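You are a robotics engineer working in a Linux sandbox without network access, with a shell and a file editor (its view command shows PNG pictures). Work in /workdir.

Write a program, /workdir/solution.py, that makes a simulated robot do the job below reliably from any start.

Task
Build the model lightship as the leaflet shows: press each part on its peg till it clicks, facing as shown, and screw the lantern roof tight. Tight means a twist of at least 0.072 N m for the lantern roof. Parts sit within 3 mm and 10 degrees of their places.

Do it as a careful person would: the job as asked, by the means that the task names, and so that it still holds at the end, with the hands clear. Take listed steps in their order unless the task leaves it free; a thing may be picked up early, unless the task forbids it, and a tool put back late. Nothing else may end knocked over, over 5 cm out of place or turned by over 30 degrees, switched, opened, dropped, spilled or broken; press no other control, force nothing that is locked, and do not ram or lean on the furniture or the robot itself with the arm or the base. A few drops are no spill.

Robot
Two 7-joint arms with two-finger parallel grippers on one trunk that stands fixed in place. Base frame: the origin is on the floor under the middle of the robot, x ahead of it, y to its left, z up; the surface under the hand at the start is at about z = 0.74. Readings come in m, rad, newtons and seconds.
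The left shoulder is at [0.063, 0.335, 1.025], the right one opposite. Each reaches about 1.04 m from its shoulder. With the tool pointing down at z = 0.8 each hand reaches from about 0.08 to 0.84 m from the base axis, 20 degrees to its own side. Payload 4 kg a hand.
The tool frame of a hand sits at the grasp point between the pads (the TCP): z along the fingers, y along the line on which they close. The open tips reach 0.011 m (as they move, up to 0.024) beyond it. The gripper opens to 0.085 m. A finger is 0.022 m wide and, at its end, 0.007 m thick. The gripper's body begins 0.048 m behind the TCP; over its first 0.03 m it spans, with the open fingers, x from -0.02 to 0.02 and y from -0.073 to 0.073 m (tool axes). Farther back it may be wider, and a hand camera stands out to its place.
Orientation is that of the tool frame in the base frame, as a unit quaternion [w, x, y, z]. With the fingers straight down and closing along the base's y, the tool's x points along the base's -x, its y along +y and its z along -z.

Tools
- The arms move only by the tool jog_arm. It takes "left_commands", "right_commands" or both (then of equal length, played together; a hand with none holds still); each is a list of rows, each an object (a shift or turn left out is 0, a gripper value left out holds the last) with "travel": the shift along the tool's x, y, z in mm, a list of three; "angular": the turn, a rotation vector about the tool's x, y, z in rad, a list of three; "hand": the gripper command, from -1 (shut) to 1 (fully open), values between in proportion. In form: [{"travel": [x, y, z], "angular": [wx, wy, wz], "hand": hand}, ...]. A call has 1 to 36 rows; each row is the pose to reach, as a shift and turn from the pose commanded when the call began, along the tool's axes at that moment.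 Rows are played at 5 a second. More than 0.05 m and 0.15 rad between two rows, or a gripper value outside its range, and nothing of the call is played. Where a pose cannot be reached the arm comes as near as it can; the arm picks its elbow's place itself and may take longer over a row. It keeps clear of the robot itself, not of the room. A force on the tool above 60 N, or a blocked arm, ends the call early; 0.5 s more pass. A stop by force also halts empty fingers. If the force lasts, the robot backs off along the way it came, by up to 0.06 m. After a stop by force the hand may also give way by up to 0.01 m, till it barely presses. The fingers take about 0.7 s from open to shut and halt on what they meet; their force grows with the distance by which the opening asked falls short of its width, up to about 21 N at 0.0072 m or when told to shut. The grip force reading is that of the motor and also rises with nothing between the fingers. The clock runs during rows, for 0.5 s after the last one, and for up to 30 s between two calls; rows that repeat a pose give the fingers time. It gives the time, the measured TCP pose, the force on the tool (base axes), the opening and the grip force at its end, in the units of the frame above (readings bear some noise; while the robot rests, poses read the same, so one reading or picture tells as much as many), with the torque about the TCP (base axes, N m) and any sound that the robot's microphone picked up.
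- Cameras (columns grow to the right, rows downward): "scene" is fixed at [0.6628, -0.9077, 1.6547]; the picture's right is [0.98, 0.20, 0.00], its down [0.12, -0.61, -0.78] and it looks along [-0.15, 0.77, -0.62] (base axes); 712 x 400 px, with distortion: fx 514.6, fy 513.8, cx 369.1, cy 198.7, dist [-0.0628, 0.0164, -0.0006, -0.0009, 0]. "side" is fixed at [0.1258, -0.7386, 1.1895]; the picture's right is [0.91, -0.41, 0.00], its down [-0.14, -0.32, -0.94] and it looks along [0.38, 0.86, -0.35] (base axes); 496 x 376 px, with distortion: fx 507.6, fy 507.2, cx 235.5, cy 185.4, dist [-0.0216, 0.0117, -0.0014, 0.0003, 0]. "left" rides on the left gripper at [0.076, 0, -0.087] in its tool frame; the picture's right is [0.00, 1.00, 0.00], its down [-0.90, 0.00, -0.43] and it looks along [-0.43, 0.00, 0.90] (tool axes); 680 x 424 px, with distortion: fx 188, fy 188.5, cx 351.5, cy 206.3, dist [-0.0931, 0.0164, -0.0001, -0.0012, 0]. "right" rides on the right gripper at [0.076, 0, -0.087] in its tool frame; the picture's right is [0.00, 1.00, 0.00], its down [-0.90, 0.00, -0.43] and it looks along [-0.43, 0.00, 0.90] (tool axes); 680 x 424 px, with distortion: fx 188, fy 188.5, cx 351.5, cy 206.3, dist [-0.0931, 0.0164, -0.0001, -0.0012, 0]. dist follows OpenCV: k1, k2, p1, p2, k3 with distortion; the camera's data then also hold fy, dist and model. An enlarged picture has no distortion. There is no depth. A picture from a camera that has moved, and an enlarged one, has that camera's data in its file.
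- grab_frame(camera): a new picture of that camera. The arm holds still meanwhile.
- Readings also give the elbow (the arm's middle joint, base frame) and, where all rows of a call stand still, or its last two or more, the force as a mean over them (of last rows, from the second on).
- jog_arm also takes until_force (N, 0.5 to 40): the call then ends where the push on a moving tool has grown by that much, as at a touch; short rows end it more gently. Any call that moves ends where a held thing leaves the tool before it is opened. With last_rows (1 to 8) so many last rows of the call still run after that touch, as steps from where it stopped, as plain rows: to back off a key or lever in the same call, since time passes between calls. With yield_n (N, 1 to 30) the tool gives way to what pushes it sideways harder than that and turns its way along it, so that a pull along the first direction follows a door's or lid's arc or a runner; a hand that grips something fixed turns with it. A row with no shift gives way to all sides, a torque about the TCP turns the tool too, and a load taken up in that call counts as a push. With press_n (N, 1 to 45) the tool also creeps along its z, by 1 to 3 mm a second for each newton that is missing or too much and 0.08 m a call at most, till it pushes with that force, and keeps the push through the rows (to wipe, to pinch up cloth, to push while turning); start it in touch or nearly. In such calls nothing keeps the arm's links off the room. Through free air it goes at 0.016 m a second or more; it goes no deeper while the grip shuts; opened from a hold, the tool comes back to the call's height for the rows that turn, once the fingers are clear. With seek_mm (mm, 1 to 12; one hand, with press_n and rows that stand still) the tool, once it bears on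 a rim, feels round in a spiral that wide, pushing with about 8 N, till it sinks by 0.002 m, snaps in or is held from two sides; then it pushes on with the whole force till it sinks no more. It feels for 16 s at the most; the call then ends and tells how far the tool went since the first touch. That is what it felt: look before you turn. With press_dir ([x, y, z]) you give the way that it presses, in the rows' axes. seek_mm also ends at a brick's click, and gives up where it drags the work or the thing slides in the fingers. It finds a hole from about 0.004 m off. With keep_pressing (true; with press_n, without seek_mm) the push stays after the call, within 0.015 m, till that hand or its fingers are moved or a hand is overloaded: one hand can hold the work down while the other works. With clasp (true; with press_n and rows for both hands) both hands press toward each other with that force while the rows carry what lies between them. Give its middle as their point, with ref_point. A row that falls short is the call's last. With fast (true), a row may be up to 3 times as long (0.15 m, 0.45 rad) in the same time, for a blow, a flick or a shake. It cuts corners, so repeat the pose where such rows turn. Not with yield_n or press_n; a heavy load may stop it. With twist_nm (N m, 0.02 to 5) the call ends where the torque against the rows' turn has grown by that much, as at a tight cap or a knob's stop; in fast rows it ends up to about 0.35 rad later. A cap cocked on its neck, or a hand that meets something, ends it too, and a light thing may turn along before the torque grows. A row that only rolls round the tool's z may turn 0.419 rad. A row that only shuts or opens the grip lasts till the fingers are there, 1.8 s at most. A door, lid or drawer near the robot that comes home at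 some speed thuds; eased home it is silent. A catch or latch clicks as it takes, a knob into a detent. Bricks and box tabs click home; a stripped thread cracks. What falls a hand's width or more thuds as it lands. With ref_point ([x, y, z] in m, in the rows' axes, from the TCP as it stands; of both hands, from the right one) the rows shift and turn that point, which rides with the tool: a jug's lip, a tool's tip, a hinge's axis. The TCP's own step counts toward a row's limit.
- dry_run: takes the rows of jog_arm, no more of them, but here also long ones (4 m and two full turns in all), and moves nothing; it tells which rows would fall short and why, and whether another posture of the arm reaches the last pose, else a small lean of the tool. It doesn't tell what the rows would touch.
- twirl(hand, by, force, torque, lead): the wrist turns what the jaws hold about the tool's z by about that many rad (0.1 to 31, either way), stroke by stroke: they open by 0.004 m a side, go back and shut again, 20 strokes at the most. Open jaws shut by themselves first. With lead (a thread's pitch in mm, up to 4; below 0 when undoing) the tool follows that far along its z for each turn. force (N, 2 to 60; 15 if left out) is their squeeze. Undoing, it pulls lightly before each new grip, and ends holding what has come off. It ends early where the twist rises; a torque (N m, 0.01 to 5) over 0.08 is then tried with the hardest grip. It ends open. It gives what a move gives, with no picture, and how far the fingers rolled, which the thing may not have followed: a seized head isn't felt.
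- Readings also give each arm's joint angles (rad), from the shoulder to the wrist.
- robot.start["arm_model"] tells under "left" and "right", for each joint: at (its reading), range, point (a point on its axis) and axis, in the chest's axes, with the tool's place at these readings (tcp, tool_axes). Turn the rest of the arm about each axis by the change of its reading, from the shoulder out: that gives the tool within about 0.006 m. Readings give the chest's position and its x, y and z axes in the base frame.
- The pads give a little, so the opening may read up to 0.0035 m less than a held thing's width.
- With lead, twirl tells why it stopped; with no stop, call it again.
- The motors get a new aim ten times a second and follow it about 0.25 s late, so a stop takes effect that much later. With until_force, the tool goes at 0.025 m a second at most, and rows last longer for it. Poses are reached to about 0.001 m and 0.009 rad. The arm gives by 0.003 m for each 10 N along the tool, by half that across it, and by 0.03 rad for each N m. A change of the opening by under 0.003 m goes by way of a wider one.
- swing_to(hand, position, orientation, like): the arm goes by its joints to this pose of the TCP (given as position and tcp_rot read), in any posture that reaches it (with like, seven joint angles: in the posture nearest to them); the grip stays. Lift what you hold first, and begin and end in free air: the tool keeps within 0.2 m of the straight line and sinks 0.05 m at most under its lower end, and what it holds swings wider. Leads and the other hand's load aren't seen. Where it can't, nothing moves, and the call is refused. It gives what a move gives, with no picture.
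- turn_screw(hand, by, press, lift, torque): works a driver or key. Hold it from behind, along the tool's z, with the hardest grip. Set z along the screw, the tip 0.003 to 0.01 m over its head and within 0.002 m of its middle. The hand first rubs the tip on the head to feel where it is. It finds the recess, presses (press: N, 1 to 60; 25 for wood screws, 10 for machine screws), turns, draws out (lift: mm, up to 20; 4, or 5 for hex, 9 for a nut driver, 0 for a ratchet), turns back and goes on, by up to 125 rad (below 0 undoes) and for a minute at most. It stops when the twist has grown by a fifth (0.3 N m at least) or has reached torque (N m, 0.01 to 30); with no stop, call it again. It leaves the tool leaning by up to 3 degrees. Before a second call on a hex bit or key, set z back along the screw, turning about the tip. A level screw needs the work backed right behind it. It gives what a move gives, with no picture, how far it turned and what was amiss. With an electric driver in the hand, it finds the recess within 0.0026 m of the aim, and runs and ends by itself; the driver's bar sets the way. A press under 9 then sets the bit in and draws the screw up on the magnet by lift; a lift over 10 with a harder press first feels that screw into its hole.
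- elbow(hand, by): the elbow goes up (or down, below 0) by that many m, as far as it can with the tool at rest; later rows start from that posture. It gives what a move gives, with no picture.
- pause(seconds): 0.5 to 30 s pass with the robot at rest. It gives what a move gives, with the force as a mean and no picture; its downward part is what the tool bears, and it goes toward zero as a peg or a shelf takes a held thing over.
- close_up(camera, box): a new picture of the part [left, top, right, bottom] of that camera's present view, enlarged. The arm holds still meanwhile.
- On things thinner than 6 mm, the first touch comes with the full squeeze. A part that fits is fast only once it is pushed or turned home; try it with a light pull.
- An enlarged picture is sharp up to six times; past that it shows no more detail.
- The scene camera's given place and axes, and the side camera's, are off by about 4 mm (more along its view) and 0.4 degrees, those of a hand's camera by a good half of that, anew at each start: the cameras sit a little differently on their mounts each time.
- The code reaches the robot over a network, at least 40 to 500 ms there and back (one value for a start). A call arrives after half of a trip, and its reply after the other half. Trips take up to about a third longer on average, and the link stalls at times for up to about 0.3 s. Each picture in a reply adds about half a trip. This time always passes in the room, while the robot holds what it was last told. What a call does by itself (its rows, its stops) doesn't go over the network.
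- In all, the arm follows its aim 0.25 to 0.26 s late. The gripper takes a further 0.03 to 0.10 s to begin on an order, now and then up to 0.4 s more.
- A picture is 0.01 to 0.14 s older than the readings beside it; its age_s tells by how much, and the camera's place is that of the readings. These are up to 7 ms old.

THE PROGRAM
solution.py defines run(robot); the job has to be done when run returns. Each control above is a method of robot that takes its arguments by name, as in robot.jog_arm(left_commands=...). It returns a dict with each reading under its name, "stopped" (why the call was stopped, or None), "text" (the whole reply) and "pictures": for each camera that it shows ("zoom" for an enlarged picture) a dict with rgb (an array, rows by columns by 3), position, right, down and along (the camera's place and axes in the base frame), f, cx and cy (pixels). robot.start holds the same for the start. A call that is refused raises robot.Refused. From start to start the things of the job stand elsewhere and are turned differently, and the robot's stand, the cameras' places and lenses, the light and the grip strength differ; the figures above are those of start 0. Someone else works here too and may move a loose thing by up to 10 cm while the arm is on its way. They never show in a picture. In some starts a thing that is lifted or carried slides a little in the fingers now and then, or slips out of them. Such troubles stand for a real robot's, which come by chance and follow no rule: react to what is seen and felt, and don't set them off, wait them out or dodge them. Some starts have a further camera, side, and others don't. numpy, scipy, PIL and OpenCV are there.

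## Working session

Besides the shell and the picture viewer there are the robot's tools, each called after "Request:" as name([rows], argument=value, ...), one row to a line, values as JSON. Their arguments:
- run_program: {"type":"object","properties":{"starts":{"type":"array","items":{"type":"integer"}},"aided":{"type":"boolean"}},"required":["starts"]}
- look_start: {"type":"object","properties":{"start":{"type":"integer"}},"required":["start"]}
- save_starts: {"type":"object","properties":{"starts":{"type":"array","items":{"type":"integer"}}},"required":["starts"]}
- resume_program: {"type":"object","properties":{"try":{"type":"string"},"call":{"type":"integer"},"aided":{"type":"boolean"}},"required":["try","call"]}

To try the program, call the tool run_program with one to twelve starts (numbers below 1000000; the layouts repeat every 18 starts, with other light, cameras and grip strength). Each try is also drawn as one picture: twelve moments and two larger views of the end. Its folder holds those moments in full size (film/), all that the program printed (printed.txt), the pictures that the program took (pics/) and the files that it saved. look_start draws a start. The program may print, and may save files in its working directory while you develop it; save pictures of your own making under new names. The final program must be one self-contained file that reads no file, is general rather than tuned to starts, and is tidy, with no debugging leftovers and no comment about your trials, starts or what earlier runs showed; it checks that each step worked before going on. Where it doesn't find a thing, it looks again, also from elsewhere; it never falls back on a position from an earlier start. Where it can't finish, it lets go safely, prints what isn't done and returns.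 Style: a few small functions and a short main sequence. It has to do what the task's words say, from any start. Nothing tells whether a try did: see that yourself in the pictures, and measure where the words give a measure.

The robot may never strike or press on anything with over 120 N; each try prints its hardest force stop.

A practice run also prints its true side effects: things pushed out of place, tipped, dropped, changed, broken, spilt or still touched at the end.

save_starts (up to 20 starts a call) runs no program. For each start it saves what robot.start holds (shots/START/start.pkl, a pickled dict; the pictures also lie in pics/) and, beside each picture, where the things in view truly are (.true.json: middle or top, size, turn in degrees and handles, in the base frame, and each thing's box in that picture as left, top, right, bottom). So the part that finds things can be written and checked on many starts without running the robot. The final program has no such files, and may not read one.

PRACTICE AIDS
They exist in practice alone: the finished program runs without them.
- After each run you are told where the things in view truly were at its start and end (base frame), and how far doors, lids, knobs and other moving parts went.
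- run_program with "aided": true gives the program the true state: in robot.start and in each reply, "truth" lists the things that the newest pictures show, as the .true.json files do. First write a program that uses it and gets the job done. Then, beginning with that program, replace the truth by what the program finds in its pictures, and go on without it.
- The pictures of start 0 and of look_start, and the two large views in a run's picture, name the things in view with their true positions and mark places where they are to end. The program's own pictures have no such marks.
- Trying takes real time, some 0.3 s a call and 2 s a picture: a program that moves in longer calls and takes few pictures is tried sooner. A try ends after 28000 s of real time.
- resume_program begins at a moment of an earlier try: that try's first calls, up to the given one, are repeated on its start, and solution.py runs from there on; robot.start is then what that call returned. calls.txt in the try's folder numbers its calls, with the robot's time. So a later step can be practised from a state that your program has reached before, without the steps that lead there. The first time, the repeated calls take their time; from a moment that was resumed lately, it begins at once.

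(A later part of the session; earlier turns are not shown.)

Request:
run_program(starts=[30,31], aided=true)

```text
start 30: the program ran to its end; ended at 1372 s after 640 calls; force stops 0; side effects: none; picture: runs/026_start30/film.png
truly, at the start (base frame, m): lightship hull middle [0.487, 0.073, 0.771], turned -89.0 degrees; railed gallery middle [0.308, -0.176, 0.746], turned 55.0 degrees; beacon lens middle [0.345, -0.034, 0.749], turned 133.0 degrees; lantern sleeve middle [0.375, 0.029, 0.753], turned -115.0 degrees; deckhouse middle [0.489, 0.447, 0.755], turned -83.0 degrees; windlass middle [0.285, 0.415, 0.75], turned -15.0 degrees; lifeboat middle [0.249, 0.254, 0.747], turned -138.0 degrees; lifeboat middle [0.31, 0.09, 0.747], turned 120.0 degrees; ventilator middle [0.377, 0.414, 0.757], turned 66.0 degrees; ventilator middle [0.234, 0.348, 0.757], turned -147.0 degrees; wheelhouse middle [0.324, 0.246, 0.751], turned -161.0 degrees; ship funnel middle [0.324, 0.339, 0.761], turned -53.0 degrees; fog horn middle [0.334, 0.293, 0.757], turned -8.0 degrees; light tower middle [0.379, 0.109, 0.793], turned 107.0 degrees; lantern roof middle [0.294, -0.009, 0.752], turned 115.0 degrees; mast middle [0.443, -0.19, 0.8], turned -90.0 degrees
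truly, at the end (base frame, m): lightship hull middle [0.487, 0.073, 0.771], turned -89.0 degrees; railed gallery middle [0.308, -0.176, 0.746], turned 55.0 degrees; beacon lens middle [0.345, -0.034, 0.749], turned 133.0 degrees; lantern sleeve middle [0.375, 0.029, 0.753], turned -115.0 degrees; deckhouse middle [0.486, 0.128, 0.805], turned -89.0 degrees; windlass middle [0.489, -0.075, 0.8], turned 91.0 degrees; lifeboat middle [0.506, 0.201, 0.798], turned 89.0 degrees; lifeboat middle [0.327, 0.151, 0.747], turned 94.0 degrees; ventilator middle [0.255, 0.29, 0.747], turned 24.0 degrees; ventilator middle [0.508, 0.001, 0.807], turned -84.0 degrees; wheelhouse middle [0.324, 0.246, 0.751], turned -161.0 degrees; ship funnel middle [0.324, 0.34, 0.761], turned -53.0 degrees; fog horn middle [0.287, 0.322, 0.747], turned -114.0 degrees; light tower middle [0.379, 0.109, 0.793], turned 107.0 degrees; lantern roof middle [0.294, -0.009, 0.752], turned 115.0 degrees; mast middle [0.443, -0.19, 0.8], turned -90.0 degrees
1.6
   ship d [-0.6 -0.5] like 0.62 peg [0.1 0.0 -0.0] sup 0.51
   above (0, 0) [-0.3 -0.1 7.3] F [-0.5, -0.8, -0.5]  
   push 6 [1.4 0.0 1.6] F [-1.6, -1.7, 1.1] free 
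   push 10 [1.7 0.0 0.5] F [0.0, -1.9, 1.3]  snap
   after like 0.75 dz [-1.5] 0.90 vs true [0.0 0.1 -0.6] 1.8
== 5 lifeboat call 533 t 1147.3 real 3964 left final cost 9.0 tilt 32.0 w [15.6 29.6] head -60.5 90.8 at [310.9 91.4]
   pre 8.2 d [0.2 -1.6] 0.3 vs true [1.1 -0.2 0.5] -0.1
   grip [15.8] off [0.5 0.0 -0.2] F [-0.4, 0.0, -0.1]
   load d [1.7 0.2 -0.0] [-0.0 0.1 -1.9] like 0.56 open [15.8] vs true [2.1 -2.5 -0.5] -0.2
DROP at [370.8 126.7 125.7]
   ! 546 jog_arm  {'heard': 'thud'}
the lifeboat slipped out of the fingers
   located 0.57
   TRUE {('lifeboat', '[506.0 201.0 798.0]', 0), ('lifeboat', '[310.0 90.0 768.0]', 0), ('lifeboat', '[327.0 151.0 747.0]', 146), ('lifeboat', '[311.0 91.0 875.0]', 0)}
   finds 0.46 lifeboat [506.8 202.5 790.0] 0.27 ('lifeboat', 1) [507.1 198.9 790.0] 0.27 ('lifeboat', 1) [507.1 198.9 790.0] 0.27 ('lifeboat', 0) [506.6 200.7 790.0]
   finds 0.19 fog horn [286.6 322.1 740.0] 0.09 fog horn [623.6 -369.3 740.0]
   scene ship [487.7 73.4] -89.4 wall 0.526 missing [] fallen [('lifeboat', '[506.8 202.5 790.0]')] t 1221.3 real 4168
== 5 lifeboat call 588 t 1221.3 real 4169 left final cost 2.0 tilt 0.0 w [15.6 29.6] head -90.9 -89.4 at [506.8 202.5]
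   pre 3.6(way 1) 2.4(way 2) 2.3(way 1) 1.8 d [-1.0 2.5] 89.6 vs true [-0.2 4.1 -0.5] -90.3
== 5 lifeboat call 593 t 1258.7 real 4984
no lifeboat is in sight and in reach
   located 0.56
   TRUE {('lifeboat', '[506.0 201.0 798.0]', 0), ('lifeboat', '[327.0 151.0 747.0]', 146)}
   finds 0.35 lifeboat [507.1 204.7 790.0] 0.27 ('lifeboat', 0) [506.3 201.3 790.0] 0.27 ('lifeboat', 1) [506.9 198.8 790.0] 0.24 ('lifeboat', 2) [506.5 199.3 790.0]
   finds 0.19 fog horn [286.7 321.4 740.0] 0.14 fog horn [283.3 322.7 740.0] 0.10 fog horn [623.6 -373.0 740.0]
   scene ship [487.9 73.3] -89.3 wall 0.526 missing [] fallen [('lifeboat', '[507.1 204.7 790.0]')] t 1334.2 real 5161
== 5 lifeboat call 634 t 1334.2 real 5161 left final cost 2.8 tilt 0.0 w [15.6 29.6] head -94.8 -89.3 at [507.1 204.7]
   pre 3.7(way 1) 2.5(way 1) 2.4(way 2) 1.9 d [0.3 0.3] -81.4 vs true [1.3 4.0 -0.5] 94.8
== 5 lifeboat call 640 t 1372.3 real 6023
no lifeboat is in sight and in reach
LOST lifeboat
halted
calls 640 t 1372.3 real 6023 cpu 4333 {'jog_arm': 1105, 'close_up': 290, 'pause': 46, 'twirl': 0, 'swing_to': 59, 'elbow': 5} max elbow y 0.4376

start 31: the program ran to its end; ended at 1559 s after 614 calls; force stops 0; side effects: none; picture: runs/026_start31/film.png
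truly, at the start (base frame, m): lightship hull middle [0.587, 0.098, 0.771], turned -92.0 degrees; railed gallery middle [0.374, -0.031, 0.746], turned -161.0 degrees; beacon lens middle [0.375, 0.219, 0.749], turned -116.0 degrees; lantern sleeve middle [0.364, -0.196, 0.753], turned 10.0 degrees; deckhouse middle [0.453, 0.191, 0.755], turned -101.0 degrees; windlass middle [0.691, 0.243, 0.75], turned 41.0 degrees; lifeboat middle [0.432, 0.335, 0.747], turned -45.0 degrees; lifeboat middle [0.607, 0.446, 0.747], turned -167.0 degrees; ventilator middle [0.36, 0.175, 0.757], turned -7.0 degrees; ventilator middle [0.632, 0.381, 0.757], turned -151.0 degrees; wheelhouse middle [0.54, 0.358, 0.751], turned -36.0 degrees; ship funnel middle [0.407, 0.273, 0.761], turned 26.0 degrees; fog horn middle [0.513, 0.473, 0.757], turned 63.0 degrees; light tower middle [0.442, -0.091, 0.793], turned 174.0 degrees; lantern roof middle [0.445, 0.099, 0.752], turned -56.0 degrees; mast middle [0.543, -0.19, 0.8], turned -90.0 degrees
truly, at the end (base frame, m): lightship hull middle [0.587, 0.098, 0.771], turned -92.0 degrees; railed gallery middle [0.374, -0.031, 0.746], turned -161.0 degrees; beacon lens middle [0.375, 0.219, 0.749], turned -116.0 degrees; lantern sleeve middle [0.364, -0.196, 0.753], turned 10.0 degrees; deckhouse middle [0.589, 0.153, 0.805], turned -91.0 degrees; windlass middle [0.673, 0.013, 0.748], turned -84.0 degrees; lifeboat middle [0.612, 0.225, 0.798], turned -93.0 degrees; lifeboat middle [0.59, 0.297, 0.761], turned 169.0 degrees; ventilator middle [0.605, 0.025, 0.807], turned -92.0 degrees; ventilator middle [0.565, 0.026, 0.807], turned -92.0 degrees; wheelhouse middle [0.54, 0.358, 0.751], turned -36.0 degrees; ship funnel middle [0.407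, 0.273, 0.761], turned 26.0 degrees; fog horn middle [0.513, 0.473, 0.757], turned 63.0 degrees; light tower middle [0.442, -0.091, 0.793], turned 174.0 degrees; lantern roof middle [0.445, 0.099, 0.752], turned -56.0 degrees; mast middle [0.543, -0.19, 0.8], turned -90.0 degrees
d 0.64
   TRUE {('lifeboat', '[612.0 225.0 798.0]', 0), ('lifeboat', '[590.0 297.0 761.0]', 0)}
   finds 0.58 lifeboat [611.6 225.3 790.0] 0.42 lifeboat [590.2 297.0 753.8] 0.27 ('lifeboat', 0) [612.4 225.3 790.0] 0.23 ('lifeboat', 2) [612.0 223.4 790.0]
   scene ship [587.8 97.5] -91.8 wall 0.526 missing [] fallen [('lifeboat', '[611.6 225.3 790.0]')] t 1206.9 real 3581
== 5 lifeboat call 532 t 1206.9 real 3582 left final cost 1.7 tilt 0.0 w [15.6 29.6] head -92.1 -91.8 at [611.6 225.3]
   pre 3.0(way 1) 2.4(way 2) 1.5 d [0.3 2.8] 88.9 vs true [-0.1 3.2 -0.5] -90.3
== 5 lifeboat call 537 t 1244.7 real 4623 left RELAY cost 43.5 tilt 0.0 w [44.8 58.8] head -3.3 -120.0 at [611.9 228.2]
   pre 3.3(way 2) 1.5 d [-2.5 -4.6] 2.8 vs true [-2.8 -1.4 0.6] -87.5
== 5 lifeboat call 543 t 1283.2 real 5676 left RELAY cost 42.9 tilt 0.0 w [44.8 58.8] head -0.5 -120.0 at [609.4 223.6]
   pre 3.0(way 2) 2.1(way 0) d [0.2 4.5] -3.6 vs true [-2.5 3.1 0.6] -91.1
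   grip [0.0] off [0.0 -0.7 -0.5] F [0.8, -0.1, 0.6]
the fingers missed the lifeboat
   located 0.65
   TRUE {('lifeboat', '[612.0 225.0 798.0]', 0), ('lifeboat', '[590.0 297.0 761.0]', 0)}
   finds 0.59 lifeboat [611.5 225.0 790.0] 0.37 lifeboat [590.2 296.8 753.8] 0.25 ('lifeboat', 0) [612.4 225.3 790.0] 0.22 ('lifeboat', 1) [611.2 221.5 790.0]
   scene ship [587.8 97.4] -91.8 wall 0.526 missing [] fallen [('lifeboat', '[611.5 225.0 790.0]')] t 1391.4 real 5923
== 5 lifeboat call 590 t 1391.4 real 5924 left final cost 1.8 tilt 0.0 w [15.6 29.6] head -92.1 -91.8 at [611.5 225.0]
   pre 3.8(way 1) 1.8(way 1) 1.5(way 2) 1.3 d [1.7 2.9] -86.7 vs true [1.2 3.0 -0.5] -85.8
== 5 lifeboat call 595 t 1429.1 real 7001 left RELAY cost 50.9 tilt 8.0 w [44.8 58.8] head 1.2 -120.0 at [613.2 228.0]
   pre 2.5(way 1) 2.3(way 2) 2.1(way 0) d [-1.6 -6.1] -3.6 vs true [-0.4 -3.1 -0.5] -89.4
== 5 lifeboat call 601 t 1467.6 real 7992 left RELAY cost 50.7 tilt 0.0 w [44.8 58.8] head -2.4 -120.0 at [611.6 221.9]
   pre 3.3(way 1) 2.8(way 2) 2.0(way 0) d [0.1 0.9] -178.8 vs true [-0.3 -2.2 -0.5] 91.8
== 5 lifeboat call 605 t 1501.6 real 8884 left RELAY cost 50.2 tilt 0.0 w [44.8 58.8] head -1.2 -30.0 at [611.7 222.8]
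   pre 3.9(way 1) 3.2(way 2) d [-0.2 3.1] -2.1 vs true [-0.5 0.9 -0.5] 89.7
   grip [0.0] off [0.2 -0.1 0.6] F [-0.4, -0.1, 0.1]
the fingers missed the lifeboat
LOST lifeboat
halted
calls 614 t 1558.6 real 8941 cpu 7122 {'jog_arm': 1156, 'close_up': 284, 'pause': 54, 'twirl': 0, 'swing_to': 56, 'elbow': 3} max elbow y 0.3809
```

```bash
cd /workdir; for s in 30 31; do echo "######## $s"; grep -v "^   \(swing\|ship\|above (0, 0)\|push 6 .*free $\|after\|push 10 .*snap$\|located\|tap 8 .*snap$\|plumb\)" runs/026_start$s/printed.txt | cut -c1-230 | head -110; done
```

```text
######## 30
   scene ship [487.5 73.5] -89.5 wall 0.526 missing [] fallen [] t 51.8 real 207
== 0 windlass call 42 t 51.8 real 208 left final cost 5.5 tilt 8.0 w [16.0 30.0] head -105.4 0.5 at [285.9 415.8]
   pre 7.3 d [0.0 -0.3] 0.3 vs true [1.0 0.5 0.0] -0.1
   grip [15.9] off [-0.2 0.2 0.9] F [0.0, 0.4, 0.3]
   load d [-0.3 0.2 0.0] [0.0 -0.1 -7.4] like 0.41 open [15.9] vs true [0.3 0.8 0.0] 0.5
DROP at [333.5 293.5 125.7]
   ! 55 jog_arm  {'heard': 'thud'}
the windlass slipped out of the fingers
   finds 0.13 fog horn [285.5 274.6 740.0] 0.09 fog horn [284.3 302.6 740.0]
   TRUE {('windlass', '[287.0 415.0 876.0]', 0), ('windlass', '[305.0 322.0 748.0]', 90)}
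   finds 0.31 ('windlass', 0) [307.6 324.6 740.0] 0.24 windlass [308.3 325.0 740.0] 0.15 ('windlass', 1) [309.6 320.6 740.0] 0.10 ('windlass', 0) [183.4 460.4 740.0]
   scene ship [487.6 73.5] -89.4 wall 0.526 missing [] fallen [(('windlass', 0), '[307.6 324.6 740.0]')] t 154.8 real 458
== 0 windlass call 98 t 154.8 real 891 left RELAY cost 15.2 tilt 8.0 w [24.0 38.0] head 38.1 60.0 at [307.6 324.6]
   pre 3.5(way 0) 1.8(way 1) 1.7 d [-0.3 -0.5] -0.0 vs true [0.5 0.8 -0.0] -2.9 TILT 90
the fingers met something beside the windlass
   finds 0.11 fog horn [281.7 278.2 740.0] 0.10 fog horn [284.4 301.6 740.0] 0.08 fog horn [623.0 -372.9 740.0]
   TRUE {('windlass', '[277.0 334.0 748.0]', 90), ('windlass', '[305.0 322.0 748.0]', 90)}
   finds 0.25 ('windlass', 0) [279.5 336.6 740.0] 0.22 windlass [281.0 336.7 740.0] 0.16 ('windlass', 1) [280.5 331.7 740.0] 0.09 ('windlass', 0) [179.7 461.2 740.0]
   scene ship [487.6 73.5] -89.4 wall 0.526 missing [] fallen [(('windlass', 0), '[279.5 336.6 740.0]')] t 249.6 real 1128
== 0 windlass call 145 t 249.6 real 1592 left RELAY cost 18.5 tilt 8.0 w [24.0 38.0] head 36.0 30.0 at [279.5 336.6]
   pre 4.5(way 0) 3.0 d [-0.6 -0.6] -0.3 vs true [0.2 0.7 -0.0] -0.2 TILT 90
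   grip [23.5] off [-0.7 0.3 0.3] F [-0.6, -0.2, 0.7]
   load d [-0.5 0.2 0.0] [0.0 -0.3 16.5] like 0.49 open [23.5] vs true [0.6 -0.5 -0.0] 84.7 TILT 90
   down None [0.1 0.1 0.3] F [0.3, 0.0, -0.3]  thud
== 0 windlass call 164 t 322.9 real 1693 left RELAY cost 7.5 tilt 8.0 w [24.0 38.0] head -150.0 180.0 at [250.0 -89.9]
   ! 168 elbow  {'left hand out of reach, approached as far as the arm can': 'row 1'}
   pre 5.7(way 0) 3.4 1.8(way 1) d [0.6 0.0] -1.5 vs true [0.6 0.1 -0.0] -0.5 TILT 90
   grip [24.0] off [0.3 -0.6 0.6] F [0.0, 0.2, 0.9]
   load d [-0.3 -0.5 0.0] [-0.0 -0.0 3.5] like 0.43 open [24.0] vs true [1.6 0.6 0.0] 148.7 TILT 90
   down None [0.7 -1.0 -0.5] F [-0.5, -0.1, 0.7]  thud
== 0 windlass call 186 t 400.2 real 1777 right final cost 1.5 tilt 0.0 w [16.0 30.0] head 90.0 0.6 at [256.7 -89.0]
   ! 188 elbow  {'left hand out of reach, approached as far as the arm can': 'row 1'}
   pre 5.9 2.6(way 1) d [2.3 -0.3] 0.3 vs true [0.0 -0.3 0.0] 0.3
   grip [16.2] off [0.2 -0.0 0.4] F [-0.6, 0.5, 0.9]
   load d [-0.4 1.0 -0.0] [-0.0 0.1 6.8] like 0.41 open [16.2] vs true [0.0 -0.7 -1.0] -0.3
   load d [0.1 0.0 -0.0] [0.0 -0.0 0.2] like 0.44 open [16.2] vs true [-0.7 1.3 -0.6] -0.4
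== 1 deckhouse call 218 t 462.1 real 1876 left final cost 0.9 tilt 0.0 w [40.0 54.0] head -82.8 -89.2 at [490.5 447.7]
   pre 15.5 d [-0.5 0.4] 1.1 vs true [1.0 1.2 -0.1] 1.3
   grip [39.9] off [1.0 -0.0 0.5] F [0.3, -1.2, -0.1]
   load d [0.4 -0.1 0.0] [-0.1 1.3 23.9] like 0.38 open [39.9] vs true [1.0 0.7 -0.1] 1.7
   load d [-0.2 0.5 0.0] [-0.0 1.1 -20.3] like 0.38 open [39.9] vs true [1.2 0.4 0.3] -0.3
== 2 ventilator call 245 t 510.4 real 1944 left final cost 2.2 tilt 0.0 w [13.6 27.6] head 155.2 0.8 at [377.6 414.3]
   ! 249 elbow  {'left hand out of reach, approached as far as the arm can': 'row 1'}
   ! 251 elbow  {'left hand out of reach, approached as far as the arm can': 'row 1'}
   pre 5.6 d [0.4 -1.0] 1.2 vs true [1.1 -0.4 -0.2] 0.4
   grip [13.2] off [0.3 0.6 -0.6] F [-0.3, 0.2, 0.5]
   load d [-0.1 0.3 0.0] [0.0 -0.0 -34.4] like 0.40 open [13.2] vs true [1.1 0.3 -0.2] -1.5
DROP at [389.6 376.3 125.7]
   ! 262 jog_arm  {'heard': 'thud'}
the ventilator slipped out of the fingers
   finds 0.12 fog horn [284.8 274.3 740.0] 0.10 fog horn [286.7 302.0 740.0] 0.09 fog horn [623.3 -369.4 740.0]
   TRUE {('ventilator', '[373.0 360.0 751.0]', 86), ('ventilator', '[234.0 348.0 757.0]', 0), ('ventilator', '[379.0 373.0 747.0]', 90)}
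   finds 0.45 ('ventilator', 0) [380.8 372.9 740.0] 0.37 ventilator [234.9 348.6 740.0] 0.35 ('ventilator', 2) [380.3 372.8 740.0] 0.33 ('ventilator', 1) [379.6 372.7 740.0]
   scene ship [487.6 73.2] -89.4 wall 0.526 missing [] fallen [(('ventilator', 0), '[380.8 372.9 740.0]')] t 595.9 real 2379
== 2 ventilator call 306 t 595.9 real 2404 left final cost 10.4 tilt 32.0 w [13.6 27.6] head -59.7 0.6 at [234.9 348.6]
   pre 5.3 2.8(way 4) 2.8(way 0) 2.4(way 1) d [-0.7 0.5] 2.8 vs true [-0.0 0.9 -0.2] 0.1
   grip [13.1] off [0.2 -0.3 -0.2] F [-0.9, -1.1, 0.1]
   load d [-0.6 -0.4 -0.0] [-0.0 0.0 -2.3] like 0.44 open [13.1] vs true [-0.7 1.2 -0.2] 1.0
   load d [-0.0 0.1 0.0] [-0.2 -0.0 -98.3] like 0.53 open [13.1] vs true [-1.3 -0.1 -0.3] -5.1
   push 6 [0.5 -0.7 6.6] F [0.4, -0.1, 1.1]  
   push 6 [0.5 -0.7 6.3] F [0.4, -0.3, 0.3]  
   above (0.7, 0) [0.8 -0.1 8.6] F [0.1, 0.4, 0.2]  
   above (-0.7, 0) [-0.5 -0.2 7.4] F [-0.6, 0.4, -0.3]  
== 3 ventilator call 342 t 707.3 real 2593 left RELAY cost 10.8 tilt 32.0 w [15.5 29.5] head -78.3 180.0 at [380.8 372.9]
   pre 7.1(way 0) 3.4(way 0) 2.6 d [-0.1 -0.1] 0.7 vs true [1.5 0.7 0.9] -89.6 TILT 90
   grip [14.2] off [-0.3 -0.0 0.6] F [-0.4, 0.9, 0.0]
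   load d [-0.8 -0.1 -0.0] [0.1 0.1 38.7] like 0.48 open [14.2] vs true [0.3 0.5 0.9] -89.4 TILT 90
DROP at [310.4 138.4 130.8]
   ! 356 jog_arm  {'heard': 'thud'}
the ventilator slipped out of the fingers
   finds 0.19 fog horn [290.5 320.4 740.0] 0.09 fog horn [623.5 -369.4 740.0]
   TRUE {('ventilator', '[255.0 290.0 747.0]', 89), ('ventilator', '[508.0 1.0 807.0]', 0)}
   finds 0.32 ('ventilator', 1) [256.9 290.1 740.0] 0.23 ventilator [509.5 1.6 790.0] 0.22 ('ventilator', 2) [258.5 289.0 740.0] 0.21 ('ventilator', 1) [448.5 -338.5 740.0]
   scene ship [487.8 73.2] -89.3 wall 0.526 missing [] fallen [(('ventilator', 1), '[256.9 290.1 740.0]')] t 811.9 real 3040
== 3 ventilator call 400 t 811.9 real 3078 left RELAY cost 21.9 tilt 32.0 w [15.5 29.5] head 1.5 -165.0 at [256.9 290.1]
   pre 4.8(way 1) 2.9(way 3) 2.8(way 0) 2.7(way 4) d [-0.5 -0.2] -2.0 vs true [0.4 -0.1 0.9] -24.6 TILT 89
   grip [0.0] off [-0.8 -0.5 -0.0] F [0.1, 0.0, -0.2]
the fingers missed the ventilator
   finds 0.19 fog horn [286.7 321.2 740.0] 0.14 fog horn [283.1 322.4 740.0] 0.09 fog horn [623.3 -372.6 740.0]
   TRUE {('ventilator', '[255.0 290.0 747.0]', 89), ('ventilator', '[508.0 1.0 807.0]', 0)}
   finds 0.27 ('ventilator', 1) [256.5 290.0 740.0] 0.25 ('ventilator', 3) [256.6 290.2 740.0] 0.24 ventilator [509.1 3.2 790.0] 0.22 ('ventilator', 2) [257.7 289.7 740.0]
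   scene ship [487.7 73.3] -89.4 wall 0.526 missing [] fallen [(('ventilator', 1), '[256.5 290.0 740.0]')] t 922.0 real 3556
== 3 ventilator call 448 t 922.0 real 3599 left RELAY cost 29.3 tilt 32.0 w [15.5 29.5] head -0.4 -165.0 at [256.5 290.0]
   pre 3.9(way 1) 2.9(way 2) 2.9(way 0) 2.7(way 3) d [-0.1 -0.2] -0.3 vs true [0.4 -0.2 0.9] -24.7 TILT 89
   grip [0.2] off [0.1 0.4 -0.3] F [0.6, -0.2, 0.1]
the fingers missed the ventilator
LOST ventilator
== 4 lifeboat call 456 t 989.3 real 3667 left final cost 8.5 tilt 24.0 w [15.6 22.6] head 42.3 -89.4 at [250.6 254.3]
   pre 9.4 2.6 d [0.0 0.6] 0.3 vs true [1.7 0.9 0.5] 0.6
   grip [15.5] off [-0.0 0.0 0.3] F [0.1, -0.1, 0.2]
   load d [1.0 0.0 -0.0] [0.0 0.0 -21.1] like 0.48 open [15.5] vs true [2.4 1.7 -0.5] -0.6
DROP at [290.2 247.1 125.5]
   ! 468 jog_arm  {'heard': 'thud'}
the lifeboat slipped out of the fingers
   TRUE {('lifeboat', '[250.0 255.0 873.0]', 1), ('lifeboat', '[273.0 239.0 747.0]', 0), ('lifeboat', '[249.0 253.0 767.0]', 1), ('lifeboat', '[310.0 90.0 747.0]', 0)}
   finds 0.74 lifeboat [310.9 91.4 740.0] 0.73 lifeboat [273.5 239.5 740.0] 0.42 ('lifeboat', 0) [272.5 240.1 740.0] 0.39 ('lifeboat', 0) [310.4 91.0 740.0]
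   finds 0.19 fog horn [290.5 320.3 740.0] 0.09 fog horn [280.8 325.1 740.0]
   scene ship [487.7 73.2] -89.4 wall 0.526 missing [] fallen [] t 1063.7 real 3862
== 4 lifeboat call 510 t 1063.7 real 3864 left final cost 4.9 tilt 16.0 w [15.6 29.6] head 33.0 -89.4 at [273.5 239.5]
   pre 9.0 5.2(way 1) 3.7(way 2) 3.0(way 0) d [0.6 0.5] 0.5 vs true [1.1 1.0 0.5] 0.5
   grip [15.5] off [0.0 0.9 -0.0] F [0.0, 0.0, -0.1]
   load d [0.2 0.7 -0.0] [0.0 -0.0 18.1] like 0.53 open [15.5] vs true [1.9 0.7 -0.5] 1.5
   load d [-0.1 -0.1 -0.0] [0.0 -0.0 0.4] like 0.37 open [15.5] vs true [0.3 -1.3 0.6] 1.6
== 5 lifeboat call 533 t 1147.3 real 3964 left final cost 9.0 tilt 32.0 w [15.6 29.6] head -60.5 90.8 at [310.9 91.4]
   pre 8.2 d [0.2 -1.6] 0.3 vs true [1.1 -0.2 0.5] -0.1
   grip [15.8] off [0.5 0.0 -0.2] F [-0.4, 0.0, -0.1]
   load d [1.7 0.2 -0.0] [-0.0 0.1 -1.9] like 0.56 open [15.8] vs true [2.1 -2.5 -0.5] -0.2
DROP at [370.8 126.7 125.7]
   ! 546 jog_arm  {'heard': 'thud'}
the lifeboat slipped out of the fingers
######## 31
   scene ship [587.7 97.7] -91.8 wall 0.526 missing [] fallen [] t 60.3 real 193
== 0 windlass call 42 t 60.3 real 194 left final cost 2.8 tilt 0.0 w [16.0 23.0] head -49.0 -1.8 at [691.2 243.7]
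   pre 6.4 d [-0.3 -0.3] -0.3 vs true [-0.1 0.4 0.0] -0.3
   grip [15.9] off [0.7 -0.2 -0.4] F [-0.2, 0.3, 0.1]
   load d [0.1 -0.0 0.0] [-0.0 -0.0 1.0] like 0.37 open [15.9] vs true [-0.1 0.3 0.0] -0.3
DROP at [629.3 76.8 125.7]
the windlass slipped out of the fingers
   TRUE {('windlass', '[693.0 244.0 875.0]', 0), ('windlass', '[691.0 244.0 771.0]', 0), ('windlass', '[673.0 13.0 748.0]', 90)}
   finds 0.35 ('windlass', 0) [675.0 11.3 740.0] 0.27 windlass [674.7 10.3 740.0] 0.16 ('windlass', 1) [677.7 11.0 740.0]
   scene ship [587.7 97.5] -91.8 wall 0.526 missing [] fallen [(('windlass', 0), '[675.0 11.3 740.0]')] t 167.1 real 416
== 0 windlass call 97 t 167.1 real 506 left RELAY cost 20.0 tilt 16.0 w [24.0 38.0] head 102.3 -150.0 at [675.0 11.3]
   pre 7.2(way 0) 3.7 2.7 d [-0.5 -0.9] -0.2 vs true [1.1 -0.4 -0.0] -173.9 TILT 90
   grip [0.0] off [-0.3 0.1 0.5] F [-0.7, 0.1, -0.3]
the fingers missed the windlass
   TRUE {('windlass', '[673.0 13.0 748.0]', 90)}
   finds 0.34 ('windlass', 0) [674.9 11.2 740.0] 0.26 windlass [674.5 11.1 740.0] 0.16 ('windlass', 1) [679.5 12.5 740.0] 0.10 ('windlass', 1) [677.4 10.5 740.0]
   scene ship [587.7 97.5] -91.8 wall 0.526 missing [] fallen [(('windlass', 0), '[674.9 11.2 740.0]')] t 276.4 real 702
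== 0 windlass call 149 t 276.4 real 796 left RELAY cost 25.9 tilt 24.0 w [24.0 38.0] head -78.2 -120.0 at [674.9 11.2]
   pre 4.7(way 0) 3.9 2.0(way 1) d [-0.6 -0.1] -1.2 vs true [0.9 0.2 0.0] -175.4 TILT 90
   grip [0.0] off [0.1 0.4 -0.6] F [0.2, 0.2, -0.4]
the fingers missed the windlass
LOST windlass
== 1 deckhouse call 158 t 330.8 real 842 left final cost 0.9 tilt 0.0 w [40.0 54.0] head -100.8 -91.8 at [453.2 191.5]
   pre 9.5 4.8 d [-0.7 -0.7] -0.1 vs true [-0.4 -0.1 -0.1] 0.1
   grip [40.0] off [-0.2 0.2 -1.3] F [-0.7, -0.4, 0.0]
   load d [-0.8 0.1 0.0] [0.4 0.9 -16.7] like 0.41 open [40.0] vs true [0.8 0.7 -0.1] -0.9
   load d [-0.1 0.1 0.0] [0.5 0.9 -2.6] like 0.46 open [40.0] vs true [-0.1 0.6 -0.1] -0.7
== 2 ventilator call 180 t 375.1 real 908 left final cost 0.6 tilt 0.0 w [13.6 27.6] head -61.9 -1.9 at [632.3 381.1]
   pre 6.8 d [0.0 0.3] 0.8 vs true [0.1 0.2 -0.2] -0.1
   grip [13.2] off [0.5 0.2 0.5] F [0.5, -0.6, 0.6]
   load d [0.1 0.2 -0.0] [0.0 0.1 -36.5] like 0.43 open [13.2] vs true [0.3 0.2 -0.2] -2.2
DROP at [618.0 183.5 125.7]
the ventilator slipped out of the fingers
   TRUE {('ventilator', '[685.0 261.0 748.0]', 92), ('ventilator', '[633.0 381.0 776.0]', 0), ('ventilator', '[689.0 268.0 747.0]', 90), ('ventilator', '[360.0 175.0 757.0]', 0), ('ventilator', '[632.0 379.0 884.0]', 0)}
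   finds 0.47 ('ventilator', 0) [689.3 267.4 740.0] 0.43 ventilator [360.4 175.3 740.0] 0.38 ('ventilator', 2) [688.9 267.3 740.0] 0.32 ('ventilator', 1) [687.4 267.8 740.0]
   scene ship [587.8 97.5] -91.9 wall 0.526 missing [] fallen [(('ventilator', 0), '[689.3 267.4 740.0]')] t 451.4 real 1255
== 2 ventilator call 234 t 451.4 real 1334 left final cost 1.1 tilt 0.0 w [13.6 27.6] head 81.6 -1.9 at [360.4 175.3]
   pre 4.8 2.0(way 4) 1.9(way 0) d [0.3 -1.1] 1.6 vs true [0.9 -0.9 -0.2] 0.3
   grip [13.4] off [0.0 -0.2 -0.1] F [-0.2, -0.3, -0.1]
   load d [-0.1 -0.0 -0.0] [-0.1 -0.0 -2.8] like 0.44 open [13.4] vs true [-0.1 -1.0 -0.2] 0.1
   load d [0.1 -0.1 0.0] [-0.1 -0.1 -4.5] like 0.34 open [13.4] vs true [-0.6 -0.1 -0.3] -0.0
== 3 ventilator call 263 t 549.0 real 1542 left RELAY cost 16.0 tilt 32.0 w [15.5 22.5] head -97.3 -150.0 at [689.3 267.4]
   pre 6.8(way 0) 2.5 1.9(way 0) d [0.4 -0.2] -0.6 vs true [0.9 0.1 0.9] -89.9 TILT 90
   grip [14.4] off [0.2 0.6 -0.3] F [-0.9, -0.2, 1.1]
   load d [-1.3 1.0 -0.0] [-0.0 0.1 9.1] like 0.49 open [14.4] vs true [1.0 1.2 0.9] -90.4 TILT 90
DROP at [647.1 239.3 124.7]
   ! 276 jog_arm  {'heard': 'thud'}
the ventilator slipped out of the fingers
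   TRUE {('ventilator', '[680.0 182.0 747.0]', 90), ('ventilator', '[605.0 25.0 807.0]', 0)}
   finds 0.47 ('ventilator', 1) [680.0 183.3 740.0] 0.34 ('ventilator', 3) [679.8 183.1 740.0] 0.31 ('ventilator', 4) [679.6 183.0 740.0] 0.29 ventilator [605.3 25.2 790.0]
   scene ship [587.7 97.4] -91.8 wall 0.526 missing [] fallen [(('ventilator', 1), '[680.0 183.3 740.0]')] t 664.7 real 1907
== 3 ventilator call 320 t 664.7 real 2685 left RELAY cost 21.5 tilt 0.0 w [15.5 22.5] head -62.0 -0.0 at [680.0 183.3]
   pre 6.8(way 1) 4.0(way 3) 3.9(way 0) 3.3(way 2) d [-0.2 0.1] 0.3 vs true [0.4 0.6 0.9] 90.3 TILT 90
   grip [12.9] off [-0.4 0.4 -0.3] F [0.4, 0.2, 0.6]
   load d [-0.4 1.1 0.0] [-0.0 0.0 9.8] like 0.41 open [12.9] vs true [0.2 0.4 0.9] 90.9 TILT 90
   down None [0.6 0.7 -0.4] F [0.2, -0.2, 1.1]  snapthud
== 3 ventilator call 339 t 756.2 real 2833 right RELAY cost 11.2 tilt 24.0 w [15.5 29.5] head 180.0 150.0 at [370.6 60.7]
   pre 7.6(way 1) 4.3(way 3) 3.6(way 0) 3.6(way 2) d [1.2 1.5] -0.4 vs true [0.8 1.2 0.9] 89.6 TILT 90
   grip [13.6] off [-0.7 0.1 0.2] F [-0.6, -0.8, 0.6]
   load d [-0.3 -0.7 0.0] [0.1 0.0 50.7] like 0.51 open [13.6] vs true [1.1 1.0 0.9] 89.5 TILT 90
   ! 358 elbow  {'right hand out of reach, approached as far as the arm can': 'row 1'}
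   down None [0.7 -0.5 -0.2] F [-0.5, 0.1, 1.6]  
== 3 ventilator call 366 t 862.2 real 2960 left final cost 0.6 tilt 0.0 w [13.6 27.6] head -120.0 -1.8 at [375.5 57.5]
   pre 7.1 3.1(way 1) 2.9(way 4) 2.7(way 0) d [-0.4 -0.1] -98.6 vs true [0.3 0.6 -0.2] 0.4
== 3 ventilator call 377 t 884.8 real 3004 right final cost 1.3 tilt 0.0 w [13.6 27.6] head 141.4 -1.8 at [375.1 57.4]
   pre 5.7 2.8 2.0(way 4) 1.8(way 0) d [0.5 -0.7] 0.2 vs true [0.8 -0.1 -0.2] 0.6
   grip [13.0] off [0.3 0.8 -0.7] F [0.1, 0.1, 0.3]
   load d [-0.7 0.3 -0.0] [0.0 -0.0 -79.9] like 0.46 open [13.0] vs true [2.2 0.3 -0.2] -4.0
   load d [0.0 -0.1 0.0] [-0.1 -0.1 78.9] like 0.32 open [13.0] vs true [-0.3 0.2 -0.1] -0.1
== 4 lifeboat call 407 t 979.9 real 3119 left final cost 0.4 tilt 0.0 w [15.6 29.6] head 12.9 -91.9 at [606.5 446.2]
   pre 8.9 d [1.0 0.1] 0.5 vs true [0.5 0.3 0.5] 0.4
   grip [15.1] off [0.4 0.2 1.0] F [0.6, 0.5, 0.3]
   load d [0.9 0.1 -0.0] [-0.0 0.0 -1.4] like 0.54 open [15.1] vs true [1.4 0.6 -0.5] 0.3
DROP at [608.7 420.1 125.8]
   ! 423 jog_arm  {'heard': 'thud'}
the lifeboat slipped out of the fingers
   TRUE {('lifeboat', '[609.0 446.0 875.0]', 1), ('lifeboat', '[432.0 335.0 747.0]', 0), ('lifeboat', '[590.0 297.0 761.0]', 0)}
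   finds 0.75 lifeboat [432.1 335.7 740.0] 0.41 lifeboat [590.1 297.1 753.8] 0.40 ('lifeboat', 0) [431.1 337.0 740.0] 0.38 ('lifeboat', 1) [430.4 337.4 740.0]
   scene ship [587.9 97.6] -91.9 wall 0.526 missing [] fallen [('lifeboat', '[590.1 297.1 753.8]')] t 1064.1 real 3309
== 4 lifeboat call 466 t 1064.1 real 3320 left final cost 0.9 tilt 0.0 w [15.6 29.6] head -45.5 -91.9 at [432.1 335.7]
   pre 8.6 5.2(way 1) 4.2(way 2) 3.4(way 0) d [0.8 -0.8] 0.4 vs true [0.9 -0.1 0.5] -0.1
   grip [14.6] off [-0.0 1.0 -0.6] F [0.1, 0.3, 1.2]
   load d [0.1 0.8 -0.0] [-0.0 -0.1 20.4] like 0.74 open [14.6] vs true [0.6 -0.6 -0.5] 0.1
   load d [-0.2 -0.1 -0.0] [0.1 -0.1 7.4] like 0.71 open [14.6] vs true [0.7 -0.2 0.0] 0.6
== 5 lifeboat call 491 t 1146.0 real 3406
no lifeboat is in sight and in reach
   TRUE {('lifeboat', '[612.0 225.0 798.0]', 0), ('lifeboat', '[590.0 297.0 761.0]', 0)}
   finds 0.58 lifeboat [611.6 225.3 790.0] 0.42 lifeboat [590.2 297.0 753.8] 0.27 ('lifeboat', 0) [612.4 225.3 790.0] 0.23 ('lifeboat', 2) [612.0 223.4 790.0]
   scene ship [587.8 97.5] -91.8 wall 0.526 missing [] fallen [('lifeboat', '[611.6 225.3 790.0]')] t 1206.9 real 3581
== 5 lifeboat call 532 t 1206.9 real 3582 left final cost 1.7 tilt 0.0 w [15.6 29.6] head -92.1 -91.8 at [611.6 225.3]
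   pre 3.0(way 1) 2.4(way 2) 1.5 d [0.3 2.8] 88.9 vs true [-0.1 3.2 -0.5] -90.3
== 5 lifeboat call 537 t 1244.7 real 4623 left RELAY cost 43.5 tilt 0.0 w [44.8 58.8] head -3.3 -120.0 at [611.9 228.2]
   pre 3.3(way 2) 1.5 d [-2.5 -4.6] 2.8 vs true [-2.8 -1.4 0.6] -87.5
== 5 lifeboat call 543 t 1283.2 real 5676 left RELAY cost 42.9 tilt 0.0 w [44.8 58.8] head -0.5 -120.0 at [609.4 223.6]
   pre 3.0(way 2) 2.1(way 0) d [0.2 4.5] -3.6 vs true [-2.5 3.1 0.6] -91.1
   grip [0.0] off [0.0 -0.7 -0.5] F [0.8, -0.1, 0.6]
the fingers missed the lifeboat
   TRUE {('lifeboat', '[612.0 225.0 798.0]', 0), ('lifeboat', '[590.0 297.0 761.0]', 0)}
   finds 0.59 lifeboat [611.5 225.0 790.0] 0.37 lifeboat [590.2 296.8 753.8] 0.25 ('lifeboat', 0) [612.4 225.3 790.0] 0.22 ('lifeboat', 1) [611.2 221.5 790.0]
   scene ship [587.8 97.4] -91.8 wall 0.526 missing [] fallen [('lifeboat', '[611.5 225.0 790.0]')] t 1391.4 real 5923
== 5 lifeboat call 590 t 1391.4 real 5924 left final cost 1.8 tilt 0.0 w [15.6 29.6] head -92.1 -91.8 at [611.5 225.0]
   pre 3.8(way 1) 1.8(way 1) 1.5(way 2) 1.3 d [1.7 2.9] -86.7 vs true [1.2 3.0 -0.5] -85.8
== 5 lifeboat call 595 t 1429.1 real 7001 left RELAY cost 50.9 tilt 8.0 w [44.8 58.8] head 1.2 -120.0 at [613.2 228.0]
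   pre 2.5(way 1) 2.3(way 2) 2.1(way 0) d [-1.6 -6.1] -3.6 vs true [-0.4 -3.1 -0.5] -89.4
== 5 lifeboat call 601 t 1467.6 real 7992 left RELAY cost 50.7 tilt 0.0 w [44.8 58.8] head -2.4 -120.0 at [611.6 221.9]
   pre 3.3(way 1) 2.8(way 2) 2.0(way 0) d [0.1 0.9] -178.8 vs true [-0.3 -2.2 -0.5] 91.8
== 5 lifeboat call 605 t 1501.6 real 8884 left RELAY cost 50.2 tilt 0.0 w [44.8 58.8] head -1.2 -30.0 at [611.7 222.8]
   pre 3.9(way 1) 3.2(way 2) d [-0.2 3.1] -2.1 vs true [-0.5 0.9 -0.5] 89.7
   grip [0.0] off [0.2 -0.1 0.6] F [-0.4, -0.1, 0.1]
the fingers missed the lifeboat
```

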